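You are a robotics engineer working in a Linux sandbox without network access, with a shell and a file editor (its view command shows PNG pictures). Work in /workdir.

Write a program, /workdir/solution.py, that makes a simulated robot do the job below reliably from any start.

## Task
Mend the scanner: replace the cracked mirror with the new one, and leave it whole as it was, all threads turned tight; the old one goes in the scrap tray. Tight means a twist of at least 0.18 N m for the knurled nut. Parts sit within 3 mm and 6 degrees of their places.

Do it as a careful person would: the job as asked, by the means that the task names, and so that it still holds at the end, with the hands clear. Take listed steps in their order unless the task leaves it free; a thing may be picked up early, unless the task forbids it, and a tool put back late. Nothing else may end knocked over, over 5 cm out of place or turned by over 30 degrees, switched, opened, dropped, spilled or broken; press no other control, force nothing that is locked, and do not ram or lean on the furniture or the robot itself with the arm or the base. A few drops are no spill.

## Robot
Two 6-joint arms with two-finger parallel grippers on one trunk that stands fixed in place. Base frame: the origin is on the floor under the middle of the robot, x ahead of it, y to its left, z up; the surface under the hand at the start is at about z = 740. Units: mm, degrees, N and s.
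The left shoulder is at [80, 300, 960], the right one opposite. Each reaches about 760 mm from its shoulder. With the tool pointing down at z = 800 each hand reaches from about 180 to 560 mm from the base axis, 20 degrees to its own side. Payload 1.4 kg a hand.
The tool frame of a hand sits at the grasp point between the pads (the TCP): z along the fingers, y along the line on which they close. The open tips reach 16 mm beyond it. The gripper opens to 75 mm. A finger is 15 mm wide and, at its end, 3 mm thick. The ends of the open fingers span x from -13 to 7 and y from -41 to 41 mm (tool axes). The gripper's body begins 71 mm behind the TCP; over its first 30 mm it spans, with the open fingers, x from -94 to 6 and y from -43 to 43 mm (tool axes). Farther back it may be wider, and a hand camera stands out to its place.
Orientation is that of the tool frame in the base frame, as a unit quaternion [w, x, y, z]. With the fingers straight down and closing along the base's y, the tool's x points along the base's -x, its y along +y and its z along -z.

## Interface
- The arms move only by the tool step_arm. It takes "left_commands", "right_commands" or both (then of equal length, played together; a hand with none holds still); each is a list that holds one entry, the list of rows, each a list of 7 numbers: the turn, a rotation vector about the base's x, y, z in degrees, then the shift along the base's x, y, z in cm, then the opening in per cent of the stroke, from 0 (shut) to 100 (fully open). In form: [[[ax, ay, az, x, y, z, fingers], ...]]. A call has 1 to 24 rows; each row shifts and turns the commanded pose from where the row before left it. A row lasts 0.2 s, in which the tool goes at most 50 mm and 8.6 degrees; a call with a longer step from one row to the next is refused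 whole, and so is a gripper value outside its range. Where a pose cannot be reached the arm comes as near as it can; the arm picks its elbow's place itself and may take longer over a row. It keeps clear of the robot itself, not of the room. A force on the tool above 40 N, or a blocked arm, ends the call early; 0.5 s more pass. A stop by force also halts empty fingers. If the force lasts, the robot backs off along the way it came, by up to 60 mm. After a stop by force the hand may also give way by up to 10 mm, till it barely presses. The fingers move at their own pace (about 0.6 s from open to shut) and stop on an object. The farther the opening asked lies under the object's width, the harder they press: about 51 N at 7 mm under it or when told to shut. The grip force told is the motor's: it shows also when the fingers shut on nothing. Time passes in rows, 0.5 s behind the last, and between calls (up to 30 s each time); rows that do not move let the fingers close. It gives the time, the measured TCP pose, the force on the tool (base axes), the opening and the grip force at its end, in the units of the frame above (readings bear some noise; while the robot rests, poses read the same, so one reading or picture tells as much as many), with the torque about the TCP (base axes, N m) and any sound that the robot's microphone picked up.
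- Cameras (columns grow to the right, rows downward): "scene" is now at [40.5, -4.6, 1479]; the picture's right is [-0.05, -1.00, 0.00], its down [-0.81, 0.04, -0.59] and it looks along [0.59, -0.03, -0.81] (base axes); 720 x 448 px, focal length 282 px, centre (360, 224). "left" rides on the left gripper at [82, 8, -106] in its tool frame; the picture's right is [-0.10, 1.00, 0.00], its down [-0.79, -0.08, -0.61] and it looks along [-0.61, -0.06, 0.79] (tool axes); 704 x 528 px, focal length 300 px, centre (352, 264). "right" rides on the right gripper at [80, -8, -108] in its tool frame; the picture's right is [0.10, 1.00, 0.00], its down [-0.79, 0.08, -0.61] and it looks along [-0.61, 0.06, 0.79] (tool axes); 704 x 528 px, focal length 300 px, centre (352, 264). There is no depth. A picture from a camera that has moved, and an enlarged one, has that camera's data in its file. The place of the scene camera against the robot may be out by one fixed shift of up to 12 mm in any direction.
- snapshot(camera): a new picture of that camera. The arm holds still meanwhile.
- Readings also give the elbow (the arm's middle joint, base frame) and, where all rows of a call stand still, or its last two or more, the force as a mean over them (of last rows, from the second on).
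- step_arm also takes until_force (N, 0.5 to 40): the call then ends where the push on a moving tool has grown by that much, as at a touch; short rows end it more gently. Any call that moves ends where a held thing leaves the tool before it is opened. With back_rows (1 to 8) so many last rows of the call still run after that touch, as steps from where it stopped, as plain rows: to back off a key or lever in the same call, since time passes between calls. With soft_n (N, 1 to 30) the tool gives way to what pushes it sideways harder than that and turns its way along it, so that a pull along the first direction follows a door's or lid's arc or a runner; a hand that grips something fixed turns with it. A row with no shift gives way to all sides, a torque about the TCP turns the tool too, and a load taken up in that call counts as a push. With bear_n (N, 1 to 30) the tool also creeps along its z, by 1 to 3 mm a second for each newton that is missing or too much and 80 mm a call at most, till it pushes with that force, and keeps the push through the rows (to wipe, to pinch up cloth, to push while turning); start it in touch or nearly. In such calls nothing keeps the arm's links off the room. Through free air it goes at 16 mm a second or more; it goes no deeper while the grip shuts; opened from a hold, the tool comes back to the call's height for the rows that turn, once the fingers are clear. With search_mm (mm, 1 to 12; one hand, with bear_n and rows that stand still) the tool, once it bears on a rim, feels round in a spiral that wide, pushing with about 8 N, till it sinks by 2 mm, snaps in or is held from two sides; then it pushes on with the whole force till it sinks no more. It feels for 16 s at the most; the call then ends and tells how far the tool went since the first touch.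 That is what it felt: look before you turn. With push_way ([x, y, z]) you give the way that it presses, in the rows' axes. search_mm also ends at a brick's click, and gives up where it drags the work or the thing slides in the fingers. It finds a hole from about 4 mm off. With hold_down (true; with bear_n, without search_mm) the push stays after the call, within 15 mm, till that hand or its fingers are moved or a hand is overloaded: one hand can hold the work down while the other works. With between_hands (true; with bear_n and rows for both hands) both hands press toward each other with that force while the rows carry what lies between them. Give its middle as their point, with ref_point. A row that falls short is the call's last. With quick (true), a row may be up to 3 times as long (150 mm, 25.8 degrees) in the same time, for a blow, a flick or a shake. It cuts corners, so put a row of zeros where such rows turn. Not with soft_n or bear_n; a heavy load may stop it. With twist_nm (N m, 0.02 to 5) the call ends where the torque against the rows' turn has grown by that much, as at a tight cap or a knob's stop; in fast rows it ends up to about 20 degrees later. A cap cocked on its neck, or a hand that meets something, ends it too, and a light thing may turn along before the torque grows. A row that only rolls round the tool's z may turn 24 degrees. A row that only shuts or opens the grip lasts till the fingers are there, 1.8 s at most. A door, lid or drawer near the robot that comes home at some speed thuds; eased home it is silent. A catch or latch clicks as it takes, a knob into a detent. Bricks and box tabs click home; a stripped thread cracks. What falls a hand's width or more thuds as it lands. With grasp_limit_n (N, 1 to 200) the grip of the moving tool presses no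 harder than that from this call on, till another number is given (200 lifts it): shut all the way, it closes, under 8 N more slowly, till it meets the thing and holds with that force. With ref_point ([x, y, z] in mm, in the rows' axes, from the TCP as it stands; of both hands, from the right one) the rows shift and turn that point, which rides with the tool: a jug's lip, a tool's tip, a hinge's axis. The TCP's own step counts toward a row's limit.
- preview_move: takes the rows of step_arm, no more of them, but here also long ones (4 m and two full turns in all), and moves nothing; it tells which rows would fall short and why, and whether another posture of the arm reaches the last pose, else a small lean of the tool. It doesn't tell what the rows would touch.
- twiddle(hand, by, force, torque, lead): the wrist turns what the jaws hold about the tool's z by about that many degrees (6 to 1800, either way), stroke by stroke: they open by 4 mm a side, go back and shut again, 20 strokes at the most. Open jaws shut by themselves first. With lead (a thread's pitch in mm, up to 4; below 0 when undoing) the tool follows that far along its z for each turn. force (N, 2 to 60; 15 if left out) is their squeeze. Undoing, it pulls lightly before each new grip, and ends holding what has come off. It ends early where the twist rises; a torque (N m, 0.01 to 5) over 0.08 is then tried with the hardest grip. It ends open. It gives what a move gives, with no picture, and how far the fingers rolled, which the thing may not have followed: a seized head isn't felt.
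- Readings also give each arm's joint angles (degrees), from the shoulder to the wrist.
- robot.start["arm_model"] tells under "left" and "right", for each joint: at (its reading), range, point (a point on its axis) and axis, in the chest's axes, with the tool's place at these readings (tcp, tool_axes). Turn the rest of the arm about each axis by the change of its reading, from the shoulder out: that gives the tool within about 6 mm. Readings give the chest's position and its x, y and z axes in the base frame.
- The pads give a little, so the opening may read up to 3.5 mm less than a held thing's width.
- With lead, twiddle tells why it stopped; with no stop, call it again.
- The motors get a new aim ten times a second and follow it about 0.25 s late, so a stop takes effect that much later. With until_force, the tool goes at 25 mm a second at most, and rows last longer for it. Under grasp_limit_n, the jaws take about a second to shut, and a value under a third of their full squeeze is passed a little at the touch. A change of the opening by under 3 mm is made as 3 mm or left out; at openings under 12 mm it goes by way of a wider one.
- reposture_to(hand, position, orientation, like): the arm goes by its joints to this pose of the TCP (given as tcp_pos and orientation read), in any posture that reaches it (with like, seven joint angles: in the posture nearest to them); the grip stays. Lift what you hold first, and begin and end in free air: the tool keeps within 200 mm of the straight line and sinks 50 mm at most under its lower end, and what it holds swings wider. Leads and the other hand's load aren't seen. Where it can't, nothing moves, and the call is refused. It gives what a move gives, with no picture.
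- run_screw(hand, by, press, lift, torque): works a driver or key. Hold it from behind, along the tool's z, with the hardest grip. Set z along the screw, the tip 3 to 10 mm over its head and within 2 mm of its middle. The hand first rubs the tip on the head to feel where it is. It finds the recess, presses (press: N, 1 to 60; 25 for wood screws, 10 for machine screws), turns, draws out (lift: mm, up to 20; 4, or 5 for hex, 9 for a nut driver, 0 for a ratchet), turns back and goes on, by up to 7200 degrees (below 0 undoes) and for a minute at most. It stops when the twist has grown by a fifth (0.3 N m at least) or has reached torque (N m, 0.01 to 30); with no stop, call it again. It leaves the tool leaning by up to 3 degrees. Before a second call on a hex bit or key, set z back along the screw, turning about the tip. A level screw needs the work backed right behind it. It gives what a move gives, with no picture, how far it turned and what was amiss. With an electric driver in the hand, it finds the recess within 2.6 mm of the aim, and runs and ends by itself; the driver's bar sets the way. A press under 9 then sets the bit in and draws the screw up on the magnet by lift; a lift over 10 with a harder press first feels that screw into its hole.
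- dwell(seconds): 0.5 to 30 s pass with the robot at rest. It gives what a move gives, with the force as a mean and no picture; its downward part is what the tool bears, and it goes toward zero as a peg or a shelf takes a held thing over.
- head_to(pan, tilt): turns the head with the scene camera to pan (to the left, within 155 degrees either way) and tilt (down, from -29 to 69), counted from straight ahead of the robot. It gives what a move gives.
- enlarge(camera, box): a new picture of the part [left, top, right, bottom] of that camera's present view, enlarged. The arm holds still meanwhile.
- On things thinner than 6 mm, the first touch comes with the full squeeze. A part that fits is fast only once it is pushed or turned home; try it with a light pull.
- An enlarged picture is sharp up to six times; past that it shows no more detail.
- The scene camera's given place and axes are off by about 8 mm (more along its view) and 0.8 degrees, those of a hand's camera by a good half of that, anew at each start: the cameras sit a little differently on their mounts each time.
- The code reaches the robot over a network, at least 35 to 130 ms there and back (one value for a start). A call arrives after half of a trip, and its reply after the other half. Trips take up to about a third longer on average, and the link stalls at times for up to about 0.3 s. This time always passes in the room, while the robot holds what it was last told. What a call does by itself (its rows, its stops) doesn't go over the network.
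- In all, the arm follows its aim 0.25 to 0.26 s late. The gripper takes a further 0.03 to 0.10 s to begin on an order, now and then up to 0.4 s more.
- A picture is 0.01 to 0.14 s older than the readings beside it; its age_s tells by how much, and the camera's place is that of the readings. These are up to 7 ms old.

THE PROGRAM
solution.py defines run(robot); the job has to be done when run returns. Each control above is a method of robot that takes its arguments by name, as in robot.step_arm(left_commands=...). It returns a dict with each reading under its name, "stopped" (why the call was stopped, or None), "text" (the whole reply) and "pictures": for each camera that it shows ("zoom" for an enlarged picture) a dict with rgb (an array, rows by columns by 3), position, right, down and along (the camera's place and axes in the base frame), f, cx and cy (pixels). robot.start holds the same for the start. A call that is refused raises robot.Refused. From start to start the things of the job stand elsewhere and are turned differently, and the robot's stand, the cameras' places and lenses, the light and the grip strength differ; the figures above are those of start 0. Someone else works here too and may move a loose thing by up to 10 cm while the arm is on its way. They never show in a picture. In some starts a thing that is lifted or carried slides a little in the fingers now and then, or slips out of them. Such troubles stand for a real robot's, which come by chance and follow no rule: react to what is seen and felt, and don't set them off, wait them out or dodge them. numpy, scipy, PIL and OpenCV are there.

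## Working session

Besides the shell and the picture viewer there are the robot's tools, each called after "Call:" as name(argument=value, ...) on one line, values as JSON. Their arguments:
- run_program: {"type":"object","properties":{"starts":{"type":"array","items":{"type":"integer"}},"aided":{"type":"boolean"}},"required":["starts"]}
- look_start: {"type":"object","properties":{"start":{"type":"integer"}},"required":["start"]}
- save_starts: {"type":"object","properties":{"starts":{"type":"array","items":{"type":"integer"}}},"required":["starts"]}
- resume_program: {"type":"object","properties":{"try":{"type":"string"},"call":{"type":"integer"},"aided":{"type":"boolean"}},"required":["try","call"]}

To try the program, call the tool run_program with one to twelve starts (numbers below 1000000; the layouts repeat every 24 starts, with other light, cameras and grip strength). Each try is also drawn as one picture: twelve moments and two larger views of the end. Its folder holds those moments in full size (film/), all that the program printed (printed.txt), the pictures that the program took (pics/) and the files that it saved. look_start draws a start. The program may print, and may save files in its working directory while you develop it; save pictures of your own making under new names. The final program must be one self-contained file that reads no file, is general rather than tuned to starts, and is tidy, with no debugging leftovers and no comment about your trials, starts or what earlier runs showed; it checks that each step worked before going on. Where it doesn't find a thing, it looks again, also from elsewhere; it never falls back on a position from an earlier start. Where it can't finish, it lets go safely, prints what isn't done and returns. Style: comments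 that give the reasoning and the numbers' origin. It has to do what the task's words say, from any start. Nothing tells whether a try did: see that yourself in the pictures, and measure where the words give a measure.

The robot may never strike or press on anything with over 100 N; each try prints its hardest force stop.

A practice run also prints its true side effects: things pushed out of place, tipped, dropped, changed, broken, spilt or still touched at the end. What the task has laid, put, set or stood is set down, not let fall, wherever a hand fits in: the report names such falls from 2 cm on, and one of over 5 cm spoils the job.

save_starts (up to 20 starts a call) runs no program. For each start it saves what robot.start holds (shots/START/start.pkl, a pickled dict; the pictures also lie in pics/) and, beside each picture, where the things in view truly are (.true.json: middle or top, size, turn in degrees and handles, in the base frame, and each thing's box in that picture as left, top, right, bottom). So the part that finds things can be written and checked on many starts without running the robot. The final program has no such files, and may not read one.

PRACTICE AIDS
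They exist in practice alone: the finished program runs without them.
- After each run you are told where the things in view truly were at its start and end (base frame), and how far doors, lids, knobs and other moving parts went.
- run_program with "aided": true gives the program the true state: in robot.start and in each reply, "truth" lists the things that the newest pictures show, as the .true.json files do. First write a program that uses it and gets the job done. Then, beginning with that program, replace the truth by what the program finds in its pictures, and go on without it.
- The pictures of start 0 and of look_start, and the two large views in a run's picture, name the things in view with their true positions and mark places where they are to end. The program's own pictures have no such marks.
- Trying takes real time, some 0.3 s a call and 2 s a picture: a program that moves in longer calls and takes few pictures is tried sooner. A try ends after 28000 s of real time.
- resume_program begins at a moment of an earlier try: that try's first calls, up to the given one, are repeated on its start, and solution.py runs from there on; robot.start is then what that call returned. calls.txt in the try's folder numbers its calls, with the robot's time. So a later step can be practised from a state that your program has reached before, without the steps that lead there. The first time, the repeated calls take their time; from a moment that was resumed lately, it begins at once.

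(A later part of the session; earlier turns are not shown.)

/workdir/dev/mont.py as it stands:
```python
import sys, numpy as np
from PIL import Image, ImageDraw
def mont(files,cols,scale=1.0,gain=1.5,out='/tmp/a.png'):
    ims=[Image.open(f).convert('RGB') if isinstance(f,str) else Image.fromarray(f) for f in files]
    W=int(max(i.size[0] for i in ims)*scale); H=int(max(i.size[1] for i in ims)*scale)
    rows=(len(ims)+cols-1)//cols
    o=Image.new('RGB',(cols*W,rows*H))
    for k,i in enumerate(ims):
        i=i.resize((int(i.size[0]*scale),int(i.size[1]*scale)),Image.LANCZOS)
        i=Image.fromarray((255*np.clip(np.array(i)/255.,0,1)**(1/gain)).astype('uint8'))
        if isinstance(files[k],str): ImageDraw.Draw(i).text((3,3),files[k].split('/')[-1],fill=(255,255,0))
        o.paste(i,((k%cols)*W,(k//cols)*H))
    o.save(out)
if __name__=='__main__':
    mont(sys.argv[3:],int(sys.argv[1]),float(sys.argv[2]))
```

```bash
cd /workdir && cat src/70_job.py src/90_run.py dev/trace.py
```

```text
# ---------------------------------------------------------------- the job

SQUEEZE = 5.5     # an opening this far under a part's width grips it with 35 N
THREAD = 6.0      # a nut runs this far on its stud, at 1 mm a turn, and then rests on the thread's start
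SNUG = 0.27       # the twist asked of the torque stop: half as much again as the task's 0.18 N m
TIGHT = 0.36      # the twist to be read, friction (0.1 at most) included; at 0.5 the scanner turns on the table


class Job(Bench):

    # ---- choosing grips and places

    def merits(self, part, T):
        merits = grip_merits(self.arms, part, T, self.blocks(part, min(TABLE, T[2, 3])))
        # Over a post, a camera that looks away from the scanner's middle sees little of it.
        out = (inv(T) @ self.survey.body())[:2, 3] / -POST
        away = np.maximum(out @ [np.cos(np.radians(YAWS)), np.sin(np.radians(YAWS))], 0) * (norm(out) < 1.1)
        return merits * np.where(merits > 0, 1 - 0.8 * away, 1)

    def preferred(self, merits):
        """A change of arms takes long, so the busy one is kept while it has room enough."""
        return merits * np.where(merits > 0, [[[1 if arm is self.busy else 0.3]] for arm in self.arms], 1)

    def spots(self, part, *near):
        """Free places on the table for a part, the handiest first. The room round them is for the
        fingers; the new mirror gets more, since a hand may have to lean far to take it."""
        cells = np.argwhere(self.map.room()[::5, ::5] > part.radius + 25) * 5
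        points = self.map.place(cells)
        keep = distances(points, self.blocks(part)[1:])[0].min(1) > part.radius + 45
        for other, room in ((self.new, 110), (self.tray, 100)):
            if other is not part and other.on == "table":
                keep &= norm(points - other.T[:3, 3], axis=1) > part.radius + room
        points = points[keep]
        reach = np.array([norm((points - arm.base)[:, :2], axis=1) for arm in self.arms])
        cost = 0
        for T in near:
            i = self.arms.index(self.busy) if len(near) == 1 else np.argmin([norm(T[:3, 3] - a.base) for a in self.arms])
            cost = cost + norm(points - T[:3, 3], axis=1) + 5 * np.maximum(abs(reach[i] - 360) - 70, 0)
        while np.isfinite(cost).any():
            p = points[cost.argmin()]
            cost[norm(points - p, axis=1) < 40] = np.inf
            yield upright(*p)

    def plan(self, part, goal, turns):
        """Arm, lean, the hand's yaw against the part's, and the pose at which to put the part down:
        the goal, or else a place on the table from which a new grip, or the other arm, reaches it.
        With no goal, any free place will do. The last value tells whether that ends the move."""
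        start = self.place(part)
        here = self.preferred(self.merits(part, start))
        enough = min(0, here.max() - 0.01)   # where it stands, a tight grip is better than none
        if enough < -0.7:
            raise Trouble(f"no hand can get at the {part.name}")
        here = np.where(here > enough, np.maximum(here, 0.01), here)
        if goal is not None:
            there = self.merits(part, goal)
            merit, i, lean, yaw, turn = common_grip(here, there, turns)
            if merit > 0:
                return self.arms[i], lean, yaw, goal @ upright(0, 0, 0, turn), True
        for _, spot in zip(range(12), self.spots(part, *[start] + [goal] * (goal is not None))):
            between, options = self.merits(part, spot), []
            for turn in YAWS:
                merit, i, lean, yaw, _ = common_grip(here, between, (turn,))
                if goal is not None:
                    merit = min(merit, common_grip(np.roll(between, -turn // 10, 2), there, turns)[0])
                options.append((merit, i, lean, yaw, turn))
            merit, i, lean, yaw, turn = max(options)
            if merit > 0:
                return self.arms[i], lean, yaw, spot @ upright(0, 0, 0, turn), goal is None
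        raise Trouble(f"no way is found to move the {part.name}")

    # ---- taking and putting

    def descend(self, arm, G, heights, mm=10):
        """Down in stages, each of which also takes out what friction has left of the last."""
        for height in heights:
            self.go(arm, raised(G, height), mm=mm, until_force=22 if mm <= 4 else None)

    def grip_pose(self, part, lean, yaw):
        T = self.place(part)
        return pinching(apply(T, (0, 0, part.pinch)), yaw_of(T) + yaw, lean)

    def pick(self, arm, part, lean, yaw):
        """Take a part that has just been looked at, and lift it clear of its guides."""
        planned, clear = self.place(part), part.height - part.pinch + 22
        arm.opening = part.width + PLAY
        self.travel(arm, self.grip_pose(part, lean, yaw))
        if part.on == "scanner" and not self.sight_body(arm):
            raise Trouble("the scanner isn't seen")
        self.expect(part, planned)
        self.descend(arm, self.grip_pose(part, lean, yaw), [clear], 20)
        if not (self.sight(arm, part) if part.on == "table" else self.sight_body(arm)):
            raise Trouble(f"the {part.name} isn't seen")
        self.expect(part, planned)
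        G = self.grip_pose(part, lean, yaw)
        arm.settle(raised(G, clear), 0.8, 3)
        self.descend(arm, G, [6, 0], 8)
        arm.settle(G, 0.7, 3)
        arm.grip(part.width - SQUEEZE)
        self.lift(arm, part, G)

    def expect(self, part, planned):
        if norm(gap(planned, self.place(part))[[0, 1, 5]]) > 12:
            raise Trouble(f"the {part.name} has been moved")

    def lift(self, arm, part, G):
        if not self.holds(arm, part):
            raise Trouble(f"the fingers have missed the {part.name}")
        rise = part.guide + 10 if part.on == "scanner" else 15
        part.T, part.on = inv(G) @ self.place(part), arm
        for height in (6, *np.arange(rise, 12, -15)[::-1]):
            self.go(arm, raised(G, height), mm=5)
        self.sight_held(arm, part)

    def release(self, arm, part, on):
        """Let go where the part is, and draw the hand up clear of it."""
        T = levelled(self.place(part))
        part.on, part.T = on, T if on == "table" else inv(self.survey.body()) @ T
        arm.grip(part.width + PLAY)
        self.go(arm, raised(arm.tool, part.height - part.pinch + 22), mm=10)

    def holds(self, arm, part):
        return abs(arm.width - part.width + 1) < 3

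    def fits(self, arm, part, T, least):
        """Whether the hand has room to put its load at T."""
        G = T @ inv(part.T)
        return min(arm_room(arm, G), hand_room(G, part.width + PLAY, self.blocks(floor=T[2, 3] - 2))) > least

    def check_spot(self, arm, part, T):
        """Something may have been put there since the head looked."""
        table = TableMap(arm.picture(), arm.camera)
        hidden = table.shadow(apply(self.place(part), part.points), 12) | ~table.seen
        taken = table.shadow(cylinder(part.radius + 12, 0, 0) + [*T[:2, 3], TABLE]) & ~hidden & ~table.bare
        if taken.sum() > 25:
            self.map.bare &= ~taken
            raise Trouble(f"the place for the {part.name} is taken")

    def set_down(self, arm, part, T, in_tray=False):
        self.travel(arm, T @ inv(part.T))
        self.sight_held(arm, part)
        if in_tray:
            if not (self.sight(arm, self.tray) or self.find(arm, self.tray)):
                raise Trouble("the scrap tray is lost")
            T = upright(*self.tray.T[:2, 3], T[2, 3], yaw_of(T))
            self.travel(arm, T @ inv(part.T))
        else:
            self.check_spot(arm, part, T)
        if not self.fits(arm, part, T, 0.3):
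            raise Trouble(f"the hand has no room to put the {part.name} down")
        self.descend(arm, T @ inv(part.T), [20, 10], 15)
        arm.sink(10)
        if abs(self.place(part)[2, 3] - T[2, 3]) > 8:
            raise Trouble(f"the {part.name} meets something over the table")
        self.release(arm, part, "table")
        if not self.sight(arm, part):
            raise Trouble(f"the {part.name} isn't standing where it was put")

    def park(self, arm, part):
        """Put a held part on any free place that this grip reaches."""
        for (_, spot), roll in product(zip(range(15), self.spots(part, self.place(part))), (0, 35, -35, 70, -70)):
            T = spot @ upright(0, 0, 0, bearing(arm, spot[:3, 3]) + roll - yaw_of(inv(part.T)))
            if self.fits(arm, part, T, 0.6):
                return self.set_down(arm, part, T)
        raise Trouble(f"no place is free for the {part.name}")

    def recover(self):
        """After a mishap: empty the hand, gently, and get it clear of the work."""
        arm = self.busy
        if arm is None:
            return
        arm.take(self.robot.dwell(seconds=0.5))
        part = self.load(arm)
        if part is not None and self.holds(arm, part):
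            return self.park(arm, part)
        if part is not None:
            part.on, part.T = "table", upright(*self.place(part)[:2, 3], TABLE, yaw_of(self.place(part)))
        arm.grip(max(arm.opening, (arm.width if part is None else part.width) + 6))
        self.go(arm, over(arm.tool, 18), mm=8)

    def insert(self, arm, part, seat, rest=0.0):
        """Lower a held part till it is 'rest' above its seat (a pose in the scanner's frame). It and
        the scanner are measured from the same place, so the errors of arm and camera cancel."""
        def goal():
            return self.survey.body() @ seat @ inv(part.T)

        def height():
            return arm.tool[2, 3] - goal()[2, 3] - rest

        self.travel(arm, goal())
        for attempt in range(4):
            for _ in range(2):
                self.sight_held(arm, part)
                if not self.sight_body(arm):
                    raise Trouble("the scanner isn't seen")
                if not self.fits(arm, part, self.survey.body() @ seat, 0.3):
                    raise Trouble(f"the hand has no room to fit the {part.name}")
                if norm(gap(arm.tool, goal())[[0, 1, 5]]) > 8:
                    self.travel(arm, goal())
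                    continue
                self.descend(arm, goal(), [part.guide + 12], 12)
            arm.settle(raised(goal(), part.guide + 12), 0.5, 3)
            self.descend(arm, goal(), [part.guide + 7, part.guide + 3], 5)
            for _ in range(3):
                if arm.sink(height()):
                    return
                arm.feel_in()
            self.go(arm, raised(goal(), part.guide + 12), mm=5)
        raise Trouble(f"the {part.name} won't go into its seat")

    def bring(self, part, goal=None):
        """Move a part to "tray", to its "seat", or with no goal to any free place on the table."""
        for _ in range(6):
            if not self.find(self.busy, part):
                raise Trouble(f"the {part.name} is lost")
            T = {None: None, "tray": raised(self.tray.T, 4), "seat": self.survey.body() @ part.seat}[goal]
            arm, lean, yaw, T, last = self.plan(part, T, part.turns if goal == "seat" else YAWS)
            if arm is not self.busy:
                self.employ(arm)
                continue
            seat = inv(self.survey.body()) @ T
            self.pick(arm, part, lean, yaw)
            if last and goal == "seat":
                self.insert(arm, part, seat, THREAD * (part in self.nuts))
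                self.release(arm, part, "scanner")
                part.T = raised(seat, THREAD * (part in self.nuts))
            else:
                self.set_down(arm, part, T, last and goal == "tray")
            if last:
                return
        raise Trouble(f"the {part.name} can't be brought to its place")

    # ---- the nuts

    def nut_pose(self, nut, lean, yaw):
        return pinching(apply(self.place(nut), (0, 0, nut.pinch)), yaw, lean)

    def reach_nut(self, nut, loosen):
        """Set the open fingers round a nut. Gives the arm, its lean and the ends of a stroke."""
        self.employ(max(self.arms, key=lambda arm: np.diff(self.sweep(arm, nut)[1:]) * (1 + (arm is self.busy))))
        arm = self.busy
        if not self.find(arm, nut):
            raise Trouble("the scanner is lost")
        lean, low, high = self.sweep(arm, nut)
        if high - low < 20:
            raise Trouble("no hand can turn the nut")
        first, last = (low, high) if loosen else (high, low)
        planned, arm.opening = self.place(nut), nut.width + PLAY
        self.travel(arm, self.nut_pose(nut, lean, first))
        if not self.sight_body(arm):
            raise Trouble("the scanner isn't seen")
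        self.expect(nut, planned)
        arm.settle(raised(self.nut_pose(nut, lean, first), 24), 0.8, 4)
        self.descend(arm, self.nut_pose(nut, lean, first), [0], 8)
        return arm, lean, first, last

    def swing(self, arm, nut, lean, last, opening, step, **options):
        """Set the fingers' opening, then turn the hand about the nut to the yaw 'last'."""
        middle = bearing(arm, arm.tool[:3, 3])
        first = middle + wrap(yaw_of(arm.tool) - middle)
        yaws = np.linspace(first, last, 1 + int(np.ceil(abs(last - first) / step)))[1:]
        steps = [np.zeros(6)] * 2 + arm.steps_along([self.nut_pose(nut, lean, yaw) for yaw in yaws], 100, 25)
        done = arm.play(steps, [opening] * len(steps), quick=True, **options)
        return done, abs(middle + wrap(yaw_of(arm.tool) - middle) - first)

    def rise_of(self, arm, nut):
        """Look how far a nut stands above its seat. That also keeps the strokes true to the stud."""
        if not self.sight_body(arm):
            raise Trouble("the scanner isn't seen")
        T = self.sight_seated(arm, nut, [0.3, 0.3, 3, 0.3, 0.3, 0.1], lifts=(-3, 0, 3))
        return None if T is None else T[2, 3] - nut.seat[2, 3]

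    def unscrew(self, nut):
        arm, lean, first, last = self.reach_nut(nut, True)
        turns = 0.0
        for stroke in range(int(12 * 360 / abs(last - first))):
            arm.settle(self.nut_pose(nut, lean, first), 0.8, 2)
            _, angle = self.swing(arm, nut, lean, last, nut.width - (7.5 if stroke == 0 else 4.5), 16)
            turns += angle / 360
            nut.T = raised(nut.seat, min(turns, THREAD))
            self.swing(arm, nut, lean, first, nut.width + PLAY, 23)
            if stroke % 3 == 0 or turns > THREAD + 0.7:
                rise = self.rise_of(arm, nut)
                if rise is not None and rise < min(turns, THREAD) - 1.5:   # the fingers have slipped on it
                    turns = max(rise, 0)
                if turns > THREAD + 0.7:
                    return self.go(arm, raised(arm.tool, 24), mm=10)
        raise Trouble("a nut won't come off")

    def screw(self, nut):
        arm, lean, first, last = self.reach_nut(nut, False)
        turns = 0.0
        for stroke in range(int(12 * 360 / abs(last - first))):
            arm.settle(self.nut_pose(nut, lean, first), 0.8, 2)
            free, angle = self.swing(arm, nut, lean, last, nut.width - 2.5, 16, twist_nm=0.15)
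            turns += angle / 360
            nut.T = raised(nut.seat, max(THREAD - turns, 0))
            self.swing(arm, nut, lean, first, nut.width + PLAY, 23)
            if stroke % 3 == 2 or not free or turns > THREAD + 1.5:
                rise = self.rise_of(arm, nut)
                if rise is not None and rise > max(THREAD - turns, 0) + 1.5:
                    turns = max(THREAD - rise, 0)
                elif turns > THREAD - 1.5 and not free or turns > THREAD + 1.5:
                    break
        else:
            raise Trouble("a nut won't run down")
        nut.T = nut.seat
        self.tighten(arm, nut, lean, first, last)

    def tighten(self, arm, nut, lean, first, last):
        """With the hardest grip, since a lighter one slips on the knurl. The torque stop discounts the
        joints' friction but leaves nothing to read, so the last degrees are turned step by step."""
        for _ in range(20):
            arm.settle(self.nut_pose(nut, lean, first), 0.6, 3)
            arm.grip(0)
            free, angle = self.swing(arm, nut, lean, first - min(30, (first - last) / 2), 0, 2, twist_nm=SNUG)
            twists = [0.0, 0.0]
            while not free and np.mean(twists[-2:]) < TIGHT and len(twists) < 14:
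                angle += 2
                step = gap(*(arm.reading_for(self.nut_pose(nut, lean, first - a)) for a in (angle - 2, angle)))
                arm.play([step, np.zeros(6)])
                twists.append(arm.torque[2])
            self.swing(arm, nut, lean, first, nut.width + PLAY, 8)
            self.rise_of(arm, nut)
            twist = np.convolve(twists, [0.5, 0.5]).max()
            if twist > SNUG + 0.03:
                print(f"A nut is tight: the twist read {twist:.2f} N m.")
                return self.go(arm, raised(arm.tool, 24), mm=10)
        raise Trouble("a nut won't tighten")

    # ---- all of it

    def note_facing(self):
        """The body looks alike from both sides; the cracked mirror shows which way the new one must face."""
        for _ in self.viewpoints(self.busy, self.survey.body()[:3, 3]):
            T = self.sight_seated(self.busy, self.old, [1, 1, 1, 0.3, 0.3, 10], range(0, 360, 30)) \
                if self.sight_body(self.busy) else None
            if T is not None:
                square = 90 * round(yaw_of(T) / 90)
                self.old.T = self.new.seat = upright(0, 0, 0, square if abs(yaw_of(T) - square) < 10 else yaw_of(T))
                return
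        raise Trouble("the cracked mirror isn't seen")

    def steps(self):
        stack = [self.head, self.window, self.shield]
        steps = [("find the things", self.overview)]
        for nut in self.nuts:
            steps += [("undo a nut", self.unscrew, nut), ("take the nut off", self.bring, nut)]
        steps += [(f"take the {part.name} off", self.bring, part) for part in stack]
        steps += [("see which way the mirror faces", self.note_facing),
                  ("put the cracked mirror in the scrap tray", self.bring, self.old, "tray")]
        steps += [(f"fit the {part.name}", self.bring, part, "seat") for part in [self.new] + stack[::-1]]
        for nut in self.nuts[::-1]:
            steps += [("put a nut on", self.bring, nut, "seat"), ("turn the nut tight", self.screw, nut)]
        return steps


def run(robot):
    job = Job(robot)
    steps, mishaps = job.steps(), 0
    while steps and mishaps < 6:
        name, action, *arguments = steps[0]
        try:
            if mishaps:
                job.recover()
            action(*arguments)
        except (Trouble, robot.Refused) as trouble:
            print(f"While trying to {name}: {trouble}.")
            mishaps += 1
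        else:
            steps, mishaps = steps[1:], 0
    if steps:
        print(f"Not done: {'; '.join(step[0] for step in steps)}.")
    job.stand_aside(job.busy)

# ======== DEV TRACE (not part of the final program)
import pickle, time, base64, zlib, io, traceback
np.set_printoptions(precision=1, suppress=True, linewidth=220)
LOG=[]; OUT=open('trace.txt','w'); JOB=[None]; LAST={}
def tr(*a): print(*a,file=OUT,flush=True)
_ti=Trouble.__init__
def _tinit(s,*a): _ti(s,*a); tr('!!! TROUBLE',*a)
Trouble.__init__=_tinit
class Proxy:
    def __init__(s,robot,start=None,n=0):
        s._r=robot; s.start=start or robot.start; s.n=n; s.Refused=robot.Refused; s.t=0; s.truth={}
    def __getattr__(s,name):
        f=getattr(s._r,name)
        def g(**kw):
            s.n+=1; r=f(**kw); s.t=r.get('t',s.t)
            if r.get('truth'): s.truth=r['truth']
            x=' | '.join(l for l in r['text'].split('\n') if not l.startswith(('left_','right_','t:','chest','head pan','stopped','truth')) and l.strip() and 'joints allow' not in l) if name=='step_arm' else ''
            if r.get('stopped') or x: tr('      ! call',s.n,'t',s.t,(r.get('stopped') or '')[:110],'|',x[:260])
            return r
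        return g
class _P(pickle.Pickler):
    def persistent_id(s,o):
        if isinstance(o,Proxy): return 'robot'
        if isinstance(o,type) and globals().get(o.__name__) is o and o.__module__==Proxy.__module__: return 'cls:'+o.__name__
        return None
def checkpoint(job,k):
    r=job.robot; st={k:v for k,v in r.start.items() if k!='pictures'}
    st['pictures']={c:dict(p,rgb=np.zeros_like(p['rgb'])) for c,p in r.start['pictures'].items()}
    b=io.BytesIO(); _P(b,2).dump((k,job))
    open(f'state_{k}.pkl','wb').write(zlib.compress(pickle.dumps((r.n,st,b.getvalue())),9))
def restore(robot,blob):
    n,st,b=pickle.loads(zlib.decompress(base64.b64decode(blob))); r=Proxy(robot,st,n)
    class U(pickle.Unpickler):
        def persistent_load(s,i): return r if i=='robot' else globals()[i[4:]]
    return U(io.BytesIO(b)).load()
_pi=Picture.__init__
def _init(self,d): _pi(self,d); self.raw=np.asarray(d['rgb'])
Picture.__init__=_init
_search=search; COUNT=[0]
def search(picture,edges_at,expected,spread,reach,*a,**k):
    t0=time.process_time(); f=_search(picture,edges_at,expected,spread,reach,*a,**k); COUNT[0]+=1
    tr('      fit#%d reach %d n %d share %.2f'%(COUNT[0],reach,f.count,f.share),gap(np.eye(4),inv(expected)@f.T),'%.1fs'%(time.process_time()-t0))
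    im=np.ascontiguousarray(picture.raw[...,::-1]); pts,n,c=edges_at(f.T)
    if len(pts):
        uv=picture.project(pts); off,st=picture.edges(uv,n,c,3)
        for u,g in zip(uv,(abs(off)<1.5)&(st>2.5)): cv2.circle(im,tuple(np.round(u*16).astype(int)),16,(0,255,0) if g else (0,0,255),-1,cv2.LINE_AA,4)
    cv2.imwrite('fit_%04d.jpg'%COUNT[0],im,[cv2.IMWRITE_JPEG_QUALITY,80])
    return f
def brief(x):
    if isinstance(x,Part): return x.name
    if isinstance(x,Arm): return x.side
    if isinstance(x,np.ndarray) and x.shape==(4,4): return '[%.1f %.1f %.1f y%.0f]'%(*x[:3,3],yaw_of(x))
    if isinstance(x,(tuple,list)): return '('+' '.join(brief(v) for v in x[:6])+')'
    if isinstance(x,float): return '%.1f'%x
    return str(x)[:20]
DEPTH=[0]
def traced(cls,name,after=None):
    f=getattr(cls,name)
    def g(self,*a,**k):
        r=JOB[0].robot; pad=' '*DEPTH[0]
        if not after: tr(pad+'>',name,*map(brief,a),'call',r.n,'t',r.t)
        DEPTH[0]+=1
        try: out=f(self,*a,**k)
        finally: DEPTH[0]-=1
        if after or out is not None: tr(pad+'<',name,*map(brief,a),k or '','=',brief(out),after(self,*a) if after else '')
        return out
    setattr(cls,name,g)
def _arm(a,*_):
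    j=JOB[0]; p=j.load(a); s='F%s Tz %.2f w %.1f'%(a.force,a.torque[2],a.width)
    if p: s+=' part-in-body %s'%(gap(p.seat,inv(j.survey.body())@j.place(p)))
    return s
def _true(j,name):
    return [(np.round(t['centre']).tolist(),t['yaw'],t.get('tilt')) for t in j.robot.truth if t['name'].endswith(name.split()[-1]) and 'centre' in t]
for n in 'employ pick set_down insert lift release unscrew screw reach_nut plan discover recover park tighten'.split(): traced(Job,n)
traced(Job,'sight_body',lambda j,*a:j.survey.x[:3]); traced(Job,'sight',lambda j,a,p,*_:brief(p.T)+str(_true(j,p.name)))
traced(Job,'sight_held',lambda j,a,p:_arm(a)); traced(Job,'sight_seated',lambda *a:''); traced(Job,'swing',lambda j,a,*_:_arm(a)); traced(Arm,'sink',_arm); traced(Arm,'feel_in',_arm); traced(Arm,'grip',_arm)
traced(Arm,'calibrate',lambda a:gap(a.nominal,a.mount))
_steps=Job.steps; FIRST=[0]; STOP=99
def steps(self):
    def wrap_step(k,name,action):
        def g(*a):
            if k>=STOP: raise SystemExit
            if k>LAST.get('k',FIRST[0]): checkpoint(self,k); LAST['k']=k
            tr('=== step',k,name,'call',self.robot.n,'t',self.robot.t); return action(*a)
        return g
    return [(s[0],wrap_step(k,s[0],s[1]),*s[2:]) for k,s in enumerate(_steps(self))][FIRST[0]:]
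Job.steps=steps
_run=run; _Job=Job
def run(robot):
    global Job
    if 'STATE' in globals(): FIRST[0],job=restore(robot,STATE)
    else: job=_Job(Proxy(robot))
    JOB[0]=job
    class Same(_Job):
        def __new__(c,r): return job
    import types
    try: types.FunctionType(_run.__code__,dict(globals(),Job=lambda r:job))(job.robot)
    except SystemExit: print('stopped at step',STOP)
    except Exception: tr(traceback.format_exc()); print(traceback.format_exc()[-600:])
    print('calls',job.robot.n,'t',job.robot.t)
```

```bash
cd /workdir && ls runs/019_start29 | grep -v fit_ ; sed -n 1,50p runs/019_start29/trace.txt | cut -c1-200; cat runs/019_start29/printed.txt
```

```text
calls.txt
film
film.png
pics
printed.txt
solution.py
state_1.pkl
trace.txt
=== step 0 find the things call 0 t 0
      fit#1 reach 49 n 161 share 0.98 [22.7  1.8 17.9  0.2 -0.2  1.8] 4.0s
> employ left call 6 t 9.4
      fit#2 reach 12 n 105 share 0.92 [ 0.9 -0.6 -4.5  0.2 -0.1 -0.2] 0.1s
 < calibrate  = True [-1.1  0.5  4.3 -0.2  0.1  0.2]
      fit#3 reach 110 n 26 share 0.39 [-42.2  93.1  17.2  -0.4  -0.8  -5. ] 4.1s
 < sight_body left True  = False [478.8  43.3   1.8]
      fit#4 reach 110 n 37 share 0.76 [-118.8   19.3   -1.2   -0.2   -1.1  -13.7] 4.0s
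      fit#5 reach 8 n 37 share 0.65 [-1.2 -0.9  1.9 -0.5 -0.5  1. ] 0.1s
 < sight_body left True  = True [400.2  45.1 -10.5]
      fit#6 reach 8 n 26 share 0.16 [-0.5 -6.   0.1 -0.3 -1.   0.6] 0.1s
      fit#7 reach 110 n 72 share 0.99 [119.    0.8  -0.8  -2.   -0.    7.2] 3.8s
      fit#8 reach 8 n 126 share 0.94 [-0.1 -0.1  0.2 -0.7 -0.4  0.1] 0.1s
 < sight_body left False  = True [520.3  30.7  -3.1]
      fit#9 reach 8 n 189 share 0.98 [-3.6  1.  -2.6  0.4  0.4 -0.1] 0.1s
 < sight_body left False  = True [520.9  33.3  -0.5]
> discover scrap tray red 10 call 19 t 43.3
      fit#10 reach 120 n 90 share 0.99 [-13.6   3.2  -4.1   0.2   0.  113.7] 2.0s
      fit#11 reach 10 n 179 share 0.88 [-0.3 -0.5 -0.7 -0.2 -0.2  0.1] 0.2s
 < sight left scrap tray True  = True [645.6 258.0 735.3 y114][([607.0, 251.0, 755.0], -64.0, 0)]
> discover new mirror blue 15 call 22 t 46.2
      fit#12 reach 120 n 62 share 0.95 [ 21.9  -2.1  -0.1  -0.1  -0.1 130. ] 1.8s
      fit#13 reach 10 n 165 share 0.91 [ 0.8 -0.1  0.8 -0.6  0.1 -0.3] 0.2s
 < sight left new mirror True  = True [557.8 -175.7 740.6 y130][([520.0, -178.0, 764.0], 131.0, 0), ([487.0, 30.0, 810.0], -178.0, 0)]
=== step 1 undo a nut call 25 t 52.2
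> unscrew nut call 25 t 52.2
 > reach_nut nut True call 25 t 52.2
  > employ left call 25 t 52.2
      fit#14 reach 8 n 77 share 0.95 [ 1.8  4.6 -0.2 -0.4 -0.2 -0.1] 0.1s
  < sight_body left  = True [520.3  38.    1.6]
      fit#15 reach 8 n 87 share 0.97 [-3.7  2.7 -5.8  0.2  0.9 -0.3] 0.1s
  < sight_body left  = True [512.3  41.6   0.8]
 < reach_nut nut True  = (left 35 -77.0 13.0) 
 < swing left nut 35 13.0 19.1 16  = (True 89.4) F[-9.2  3.3  5.7] Tz -0.10 w 25.4
 < swing left nut 35 -77.0 38.6 23  = (True 88.6) F[-5.8 -0.5  2.6] Tz 0.10 w 38.3
      fit#16 reach 8 n 205 share 0.92 [ 6.1 -2.6  3.  -0.3 -0.5  0.3] 0.1s
 < sight_body left  = True [517.9  39.9   1.2]
      fit#17 reach 3 n 53 share 0.71 [-0.8  1.1  1.5  0.  -0.1  0. ] 0.2s
 < sight_seated left nut (0.3 0.3 3 0.3 0.3 0.1) {'lifts': (-3, 0, 3)} = [51.2 1.1 61.8 y0] 
 < swing left nut 35 13.0 22.1 16  = (True 88.7) F[-6.3  2.6  2.7] Tz -0.21 w 25.7
 < swing left nut 35 -77.0 38.6 23  = (True 87.0) F[0.2 0.8 6.7] Tz 0.04 w 38.6
 < swing left nut 35 13.0 22.1 16  = (True 89.5) F[-11.9   8.3   6.4] Tz -0.04 w 25.4
 < swing left nut 35 -77.0 38.6 23  = (True 89.3) F[-4.   0.1 -1. ] Tz 0.03 w 38.6
 < swing left nut 35 13.0 22.1 16  = (True 89.2) F[-3.5  2.5  0.7] Tz -0.09 w 25.7
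 < swing left nut 35 -77.0 38.6 23  = (True 88.6) F[-5.7  1.4 -0.1] Tz 0.06 w 38.6
      fit#18 reach 8 n 113 share 0.52 [-5.1  7.9 -0.3  0.5 -1.2  0.3] 0.1s
      fit#19 reach 110 n 145 share 0.95 [-3.5  1.2 -2.3  0.2  0.5  0.3] 5.4s
      fit#20 reach 8 n 209 share 0.93 [ 5.2 -3.1  4.3 -0.2 -0.4 -0.4] 0.1s
 < sight_body left  = True [519.8  38.3   1.2]
      fit#21 reach 3 n 57 share 0.79 [ 0.5 -2.1  0.1 -0.2  0.1 -0. ] 0.1s
While trying to undo a nut: the scanner isn't seen.
While trying to undo a nut: the scanner isn't seen.
While trying to undo a nut: the scanner isn't seen.
While trying to undo a nut: the left hand was stopped: out of reach.
While trying to undo a nut: the left hand was stopped: out of reach.
While trying to undo a nut: the left hand was stopped: out of reach.
Not done: undo a nut; take the nut off; undo a nut; take the nut off; take the laser head off; take the window off; take the light shield off; see which way the mirror faces; put the cracked mirror in the scrap tray; fit the new mirror; fit the light shield; fit the window; fit the laser head; put a nut on; turn the nut tight; put a nut on; turn the nut tight.
calls 288 t 496.0
```

```bash
cd /workdir && python3 dev/mont.py 3 0.7 runs/019_start29/fit_000{3,4,5,7,8,9}.jpg runs/019_start29/fit_001{4,5,6}.jpg
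```

```text
(no output)
```

View /tmp/a.png

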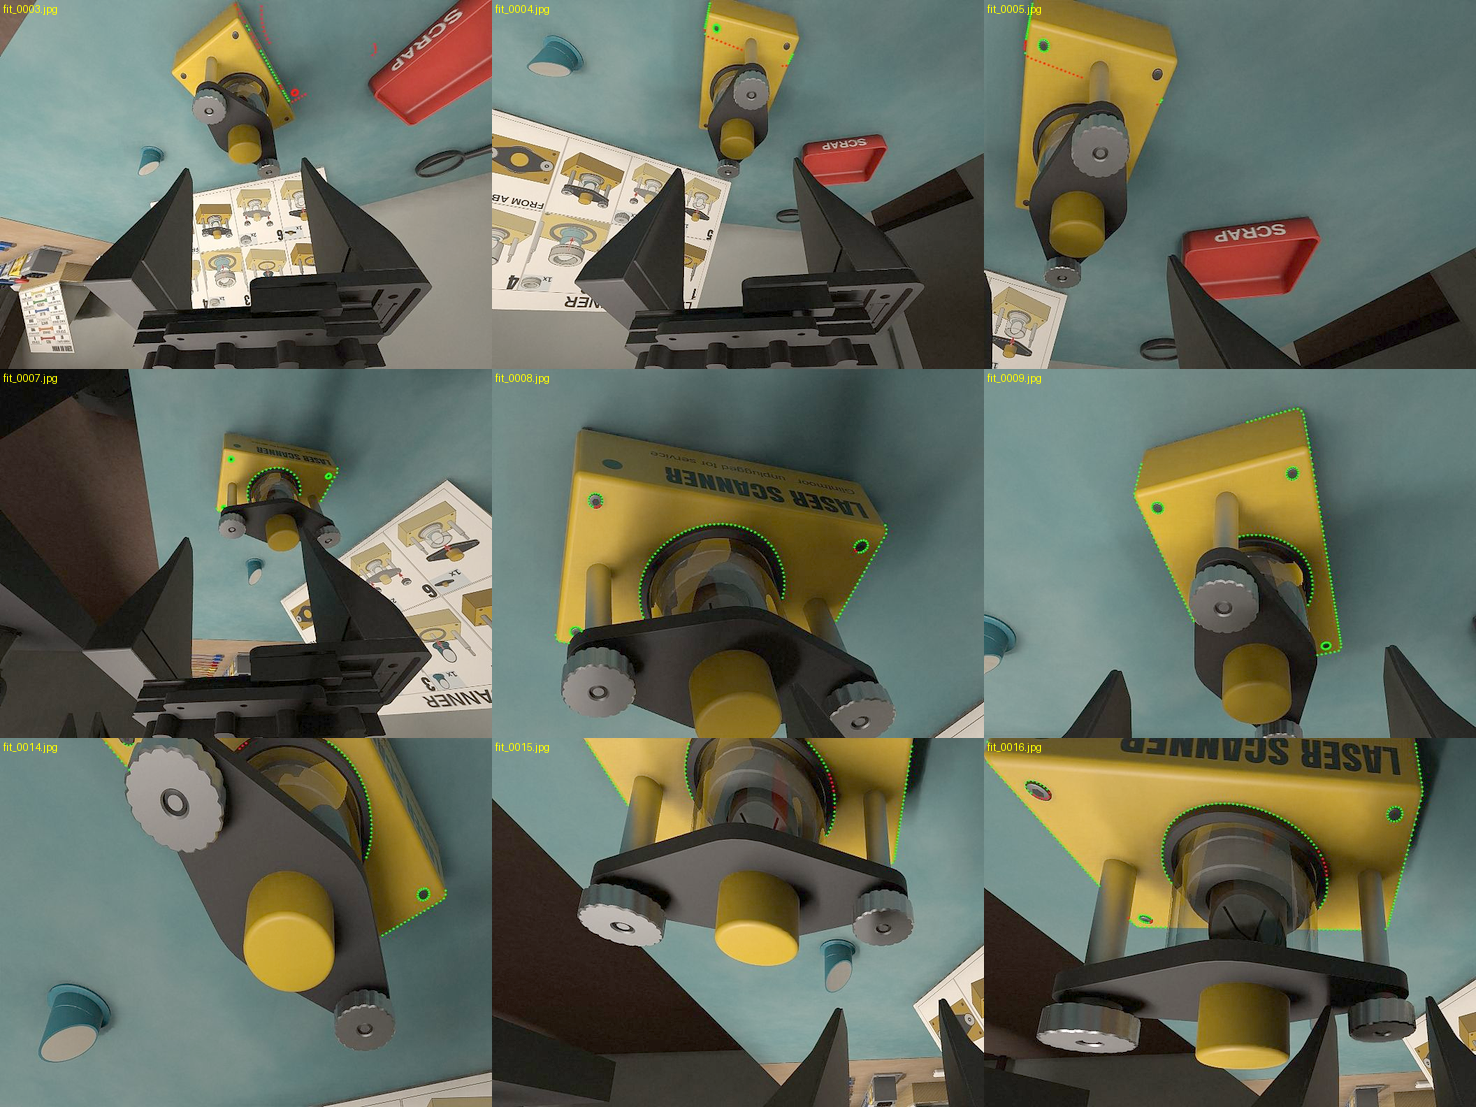

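```bash
cd /workdir && for s in 27 34 28; do echo "#### $s"; cat runs/019_start$s/printed.txt; grep -n "TROUBLE\|! call" runs/019_start$s/trace.txt | cut -c1-220 | grep -v "twist\|torque" | head -20; done
```

```text
#### 27
While trying to take the laser head off: the right hand was stopped: stopped in row 10 (right hand): the held thing left the tool; the commanded pose is now the measured one.
A nut is tight: the twist read 0.36 N m.
While trying to put a nut on: the nut has been moved.
A nut is tight: the twist read 0.39 N m.
calls 795 t 1314.9
245:      ! call 265 t 495.9 stopped in row 10 (right hand): the held thing left the tool; the commanded pose is now the measured one | heard: thud
246:!!! TROUBLE the right hand was stopped: stopped in row 10 (right hand): the held thing left the tool; the commanded pose is now the measured one
500:      ! call 549 t 888.5  | the right tool went since the first touch: [-0.4, -0.1, -2.0]
608:!!! TROUBLE the nut has been moved
#### 34
While trying to take the light shield off: the right hand was stopped: stopped in row 4 (right hand): the held thing left the tool; the commanded pose is now the measured one.
A nut is tight: the twist read 0.39 N m.
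A nut is tight: the twist read 0.40 N m.
calls 698 t 1112.7
258:      ! call 285 t 473.6 stopped in row 4 (right hand): the held thing left the tool; the commanded pose is now the measured one | heard: thud
259:!!! TROUBLE the right hand was stopped: stopped in row 4 (right hand): the held thing left the tool; the commanded pose is now the measured one
#### 28
While trying to put the cracked mirror in the scrap tray: the cracked mirror has been moved.
A nut is tight: the twist read 0.38 N m.
While trying to turn the nut tight: the scanner isn't seen.
A nut is tight: the twist read 0.41 N m.
calls 781 t 1304.2
333:!!! TROUBLE the cracked mirror has been moved
379:      ! call 403 t 669.8 stopped in row 1 (left hand): the force on the tool passed its limit at 40 N (the readings are from after the  | stops so far: 1, the hardest at 40 N
381:      ! call 404 t 671.5  | stops so far: 1, the hardest at 40 N
384:      ! call 406 t 673.3  | stops so far: 1, the hardest at 40 N
385:      ! call 407 t 675.3  | stops so far: 1, the hardest at 40 N
391:      ! call 409 t 681.9  | stops so far: 1, the hardest at 40 N
392:      ! call 410 t 685.5  | stops so far: 1, the hardest at 40 N
393:      ! call 411 t 688.8  | stops so far: 1, the hardest at 40 N
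399:      ! call 413 t 691.2  | stops so far: 1, the hardest at 40 N
400:      ! call 414 t 692.8  | stops so far: 1, the hardest at 40 N
403:      ! call 416 t 694.2  | stops so far: 1, the hardest at 40 N
404:      ! call 417 t 696.0  | stops so far: 1, the hardest at 40 N
405:      ! call 418 t 696.8  | stops so far: 1, the hardest at 40 N
406:      ! call 419 t 697.9  | stops so far: 1, the hardest at 40 N
407:      ! call 420 t 699.1  | stops so far: 1, the hardest at 40 N
408:      ! call 421 t 700.3  | stops so far: 1, the hardest at 40 N
409:      ! call 422 t 701.7  | stops so far: 1, the hardest at 40 N
412:      ! call 423 t 702.7  | stops so far: 1, the hardest at 40 N
413:      ! call 424 t 703.9  | stops so far: 1, the hardest at 40 N
418:      ! call 426 t 706.4  | stops so far: 1, the hardest at 40 N
```

```bash
cd /workdir && sed -n 228,290p runs/019_start27/trace.txt | grep -v "fit#" | cut -c1-200; echo; sed -n 243,285p runs/019_start34/trace.txt | grep -v "fit#"| cut -c1-200; echo; sed -n 360,384p runs/019_start28/trace.txt | cut -c1-260; grep -n "stopped in\|TROUBLE" runs/019_start28/trace.txt | cut -c1-160
```

```text
 < sight right nut  = True [450.7 -374.1 739.3 y-82][([470.0, -187.0, 747.0], -47.0, 0), ([453.0, -378.0, 747.0], 52.0, 0)]
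=== step 5 take the laser head off call 249 t 472.8
< sight_body right  = True [ 531.3 -275.1   56.2]
> plan laser head None range(0, 360, 10) call 252 t 480.6
< plan laser head None range(0, 360, 10)  = (right 15 310 [405.0 -495.0 740.0 y20] True) 
> pick right laser head 15 310 call 252 t 480.6
 < sight_body right  = True [ 531.3 -274.9   56.2]
 < sight_body right  = True [ 531.3 -274.9   56.2]
 < grip 26.5  = None F[2.8 0.3 1.8] Tz -0.02 w 30.8
 > lift right laser head [527.8 -275.2 865.3 y6] call 259 t 488.4
  < sight_held right laser head  = None F[ 7.6  0.  -0.9] Tz -0.03 w 30.8 part-in-body [ 1.1 -0.3 34.6 -0.1 -0.  -0. ]
> set_down right laser head [405.0 -495.0 740.0 y20] False call 263 t 492.1
      ! call 265 t 495.9 stopped in row 10 (right hand): the held thing left the tool; the commanded pose is now the measured one | heard: thud
!!! TROUBLE the right hand was stopped: stopped in row 10 (right hand): the held thing left the tool; the commanded pose is now the measured one
> recover call 265 t 495.9
 < grip 38  = None F[ 0.6 -0.2 -0.1] Tz 0.00 w 37.8
=== step 5 take the laser head off call 268 t 499.3
< sight right laser head False  = True [410.8 -480.1 741.9 y-167][([412.0, -483.0, 756.0], -168.0, 0)]
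> plan laser head None range(0, 360, 10) call 272 t 500.5
< plan laser head None range(0, 360, 10)  = (right 15 140 [405.0 -495.0 740.0 y-170] True) 
> pick right laser head 15 140 call 272 t 500.5
 < sight right laser head  = True [411.0 -480.1 740.3 y-167][([412.0, -483.0, 756.0], -168.0, 0)]
 < grip 26.5  = None F[-1.5  0.4  1. ] Tz 0.07 w 30.4
 > lift right laser head [407.8 -478.6 767.7 y-27] call 280 t 514.2
  < sight_held right laser head  = None F[ 3.1 -2.3 -2.4] Tz 0.04 w 30.4 part-in-body [-236.9  -13.4  -82.3   -0.4   -0.4  136.7]
> set_down right laser head [405.0 -495.0 740.0 y-170] False call 283 t 516.5
 < sight_held right laser head  = None F[-6.   4.3 -3.4] Tz -0.02 w 30.4 part-in-body [-252.3  -18.9   50.4   -0.4   -0.   134.3]
 < sink 10  = True F[ 0.1 -0.5  7.5] Tz 0.01 w 30.4 part-in-body [-253.6  -17.4  -98.7    0.2    0.3  133.4]
 > release right laser head table call 291 t 528.5
  < grip 44.0  = None F[-1.8  0.7  4.5] Tz 0.02 w 43.7
 < sight right laser head  = True [406.0 -495.0 740.8 y-170][([407.0, -498.0, 756.0], -171.0, 0)]
=== step 6 take the window off call 294 t 531.5
< sight_body right  = True [ 531.3 -274.9   56.3]
> plan window None range(0, 360, 10) call 297 t 536.1
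< plan window None range(0, 360, 10)  = (right 15 320 [405.0 -255.0 740.0 y60] True) 
> pick right window 15 320 call 297 t 536.1
 < sight_body right  = True [ 531.3 -275.    56.2]
 < sight_body right  = True [ 531.4 -275.    56.2]
 < grip 50.5  = None F[ 0.1  0.  -0.1] Tz 0.04 w 55.0
 > lift right window [528.0 -276.0 829.3 y16] call 307 t 547.7
  < sight_held right window  = None F[-0.2  0.8 -1.6] Tz -0.02 w 55.0 part-in-body [ 0.4  0.7 26.2 -0.1 -0.4 -0.6]
> set_down right window [405.0 -255.0 740.0 y60] False call 311 t 551.1

< plan light shield None range(0, 360, 10)  = (right 10 350 [375.0 -420.0 740.0 y-10] True) 
> pick right light shield 10 350 call 266 t 453.3
 < sight_body right  = True [ 379.3 -112.5   43.1]
 < sight_body right  = True [ 379.4 -112.6   43.1]
 < grip 41.5  = None F[0.6 0.3 2.7] Tz -0.03 w 45.6
 > lift right light shield [377.0 -114.2 809.6 y33] call 274 t 461.7
  < sight_held right light shield  = None F[ 3.7  2.3 -2.8] Tz 0.01 w 45.3 part-in-body [ 0.5  0.7 58.5 -0.1  0.4  0.1]
> set_down right light shield [375.0 -420.0 740.0 y-10] False call 280 t 467.5
 < sight_held right light shield  = None F[-2.7  0.4 -0.7] Tz 0.00 w 45.6 part-in-body [-214.  -221.2  101.7   -0.     0.2  -53.2]
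      ! call 285 t 473.6 stopped in row 4 (right hand): the held thing left the tool; the commanded pose is now the measured one | heard: thud
!!! TROUBLE the right hand was stopped: stopped in row 4 (right hand): the held thing left the tool; the commanded pose is now the measured one
> recover call 285 t 473.6
 < grip 53  = None F[-0.3  0.  -0.4] Tz 0.01 w 52.8
=== step 7 take the light shield off call 288 t 477.8
< sight right light shield False  = True [380.1 -419.8 740.0 y-10][([381.0, -414.0, 749.0], 171.0, 0)]
> plan light shield None range(0, 360, 10) call 290 t 478.9
< plan light shield None range(0, 360, 10)  = (right 15 350 [375.0 -420.0 740.0 y-10] True) 
> pick right light shield 15 350 call 290 t 478.9
 < sight right light shield  = True [380.6 -419.3 739.9 y-12][([381.0, -414.0, 749.0], 171.0, 0)]
 < grip 41.5  = None F[-0.4  0.3  0.3] Tz 0.01 w 45.6
 > lift right light shield [377.3 -418.0 763.2 y-22] call 299 t 489.7
  < sight_held right light shield  = None F[-0.3 -0.7 -2.1] Tz 0.02 w 45.6 part-in-body [-207.9 -225.4  -30.6   -0.8    0.7  -55.4]
> set_down right light shield [375.0 -420.0 740.0 y-10] False call 302 t 491.6
 < sight_held right light shield  = None F[ 3.7 -1.3  0.7] Tz -0.03 w 45.6 part-in-body [-213.6 -222.3  100.7   -0.5    0.2  -53.1]
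 < sink 10  = True F[0.1 0.2 8. ] Tz 0.01 w 45.6 part-in-body [-212.5 -221.4  -46.2    0.1   -0.1  -53.1]
 > release right light shield table call 310 t 502.9
  < grip 59.0  = None F[-0.1  0.   1.7] Tz -0.01 w 58.5
 < sight right light shield  = True [375.3 -419.3 740.3 y-10][([375.0, -415.0, 749.0], 173.0, 0)]
=== step 8 see which way the mirror faces call 313 t 505.9

=== step 10 fit the new mirror call 380 t 636.8
      fit#109 reach 10 n 234 share 0.97 [-2.8  3.2 -0.8  0.3  0.2  0.8] 0.1s
< sight left new mirror False  = True [566.8 -56.6 740.4 y-149][([575.0, -60.0, 764.0], -149.0, 0), ([554.0, 258.0, 768.0], -70.0, 0)]
> plan new mirror [450.1 -62.8 786.0 y-95] (0) call 383 t 641.6
< plan new mirror [450.1 -62.8 786.0 y-95] (0)  = (left 45 100 [345.0 -195.0 740.0 y-140] False) 
> pick left new mirror 45 100 call 383 t 641.6
      fit#110 reach 10 n 259 share 0.90 [ 1.5 -0.1 -0.8  0.   0.2 -0. ] 0.1s
 < sight left new mirror  = True [565.5 -57.3 739.6 y-149][([575.0, -60.0, 764.0], -149.0, 0), ([554.0, 258.0, 768.0], -70.0, 0)]
 < grip 24.5  = None F[-1.4  1.   1.8] Tz 0.00 w 28.9
 > lift left new mirror [561.1 -52.2 760.2 y-49] call 391 t 653.5
      fit#111 reach 2 n 136 share 0.87 [-0.3  0.   0.3  0.1 -0.2 -0.1] 0.0s
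      fit#112 reach 12 n 136 share 0.87 [-0.3  0.   0.3  0.1 -0.2 -0.1] 0.2s
  < sight_held left new mirror  = None F[ 3.8 -2.  -2.2] Tz -0.01 w 28.9 part-in-body [  15.2 -113.3  -31.5   -0.1   -0.1  -54.1]
> set_down left new mirror [345.0 -195.0 740.0 y-140] False call 394 t 655.7
      fit#113 reach 2 n 112 share 0.73 [ 0.1 -0.1 -0.  -0.1 -0.1  0. ] 0.0s
      fit#114 reach 12 n 112 share 0.73 [ 0.1 -0.1 -0.  -0.1 -0.1  0. ] 0.2s
 < sight_held left new mirror  = None F[-0.6  0.7 -1.1] Tz -0.02 w 28.9 part-in-body [-141.8   94.1  100.2    0.     0.3  -45.7]
 < sink 10  = True F[-1.2  2.   8.4] Tz -0.01 w 28.9 part-in-body [-149.6   87.3  -46.7   -2.7    1.3  -45.1]
 > release left new mirror table call 402 t 668.9
      ! call 403 t 669.8 stopped in row 1 (left hand): the force on the tool passed its limit at 40 N (the readings are from after the  | stops so far: 1, the hardest at 40 N
  < grip 42.0  = None F[-2.3  3.7  8.7] Tz 0.02 w 42.1
      ! call 404 t 671.5  | stops so far: 1, the hardest at 40 N
      fit#115 reach 10 n 254 share 0.91 [-0.4 -0.2  1.9  0.3  0.2  0.3] 0.1s
 < sight left new mirror  = True [351.1 -204.3 741.2 y-140][([359.0, -205.0, 764.0], -140.0, 0), ([554.0, 258.0, 768.0], -70.0, 0)]
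      ! call 406 t 673.3  | stops so far: 1, the hardest at 40 N
333:!!! TROUBLE the cracked mirror has been moved
379:      ! call 403 t 669.8 stopped in row 1 (left hand): the force on the tool passed its limit at 40 N (the readings are from after the  | stops so far: 1, t
739:      ! call 621 t 1023.7 stopped in row 4 (right hand): the torque grew by the amount asked; the commanded pose is now the measured one | stops so far: 1, 
750:      ! call 626 t 1032.5 stopped in row 12 (right hand): the torque grew by the amount asked; the commanded pose is now the measured on | stops so far: 1, 
834:      ! call 679 t 1106.2 stopped in row 11 (right hand): the torque grew by the amount asked; the commanded pose is now the measured on | stops so far: 1, 
844:      ! call 685 t 1116.9 stopped in row 12 (right hand): the torque grew by the amount asked; the commanded pose is now the measured on | right hand out of
855:      ! call 692 t 1129.3 stopped in row 3 (right hand): the force on the tool passed its limit at 40 N (the readings are from after the | stops so far: 2, 
866:      ! call 699 t 1142.1 stopped in row 12 (right hand): the torque grew by the amount asked; the commanded pose is now the measured on | stops so far: 2, 
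874:!!! TROUBLE the scanner isn't seen
897:      ! call 718 t 1181.7 stopped in row 15 (right hand): the torque grew by the amount asked; the commanded pose is now the measured on | stops so far: 2, 
967:      ! call 760 t 1276.7 stopped in row 5 (right hand): the torque grew by the amount asked; the commanded pose is now the measured one | stops so far: 2, 
979:      ! call 766 t 1282.7 stopped in row 5 (right hand): the torque grew by the amount asked; the commanded pose is now the measured one | stops so far: 2, 
```

```bash
cd /workdir && sed -n 258,268p runs/019_start27/calls.txt | cut -c1-200; sed -n 279,288p runs/019_start34/calls.txt | cut -c1-200; sed -n 399,406p runs/019_start28/calls.txt | cut -c1-200
```

```text
258 486.8 s step_arm
259 488.4 s step_arm
260 489.4 s step_arm
261 490.7 s step_arm
262 492.1 s step_arm
263 492.3 s enlarge
264 493.4 s step_arm
265 495.9 s step_arm
266 497.0 s dwell
267 498.5 s step_arm
268 499.3 s step_arm
279 467.5 s step_arm
280 467.5 s enlarge
281 469.0 s step_arm
282 471.9 s step_arm
283 472.0 s enlarge
284 472.3 s snapshot
285 473.6 s step_arm
286 474.6 s dwell
287 476.0 s step_arm
288 477.8 s step_arm
399 663.5 s step_arm
400 664.3 s step_arm
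401 667.1 s step_arm
402 668.9 s step_arm
403 669.8 s step_arm
404 671.5 s step_arm
405 671.6 s enlarge
406 673.3 s step_arm
```

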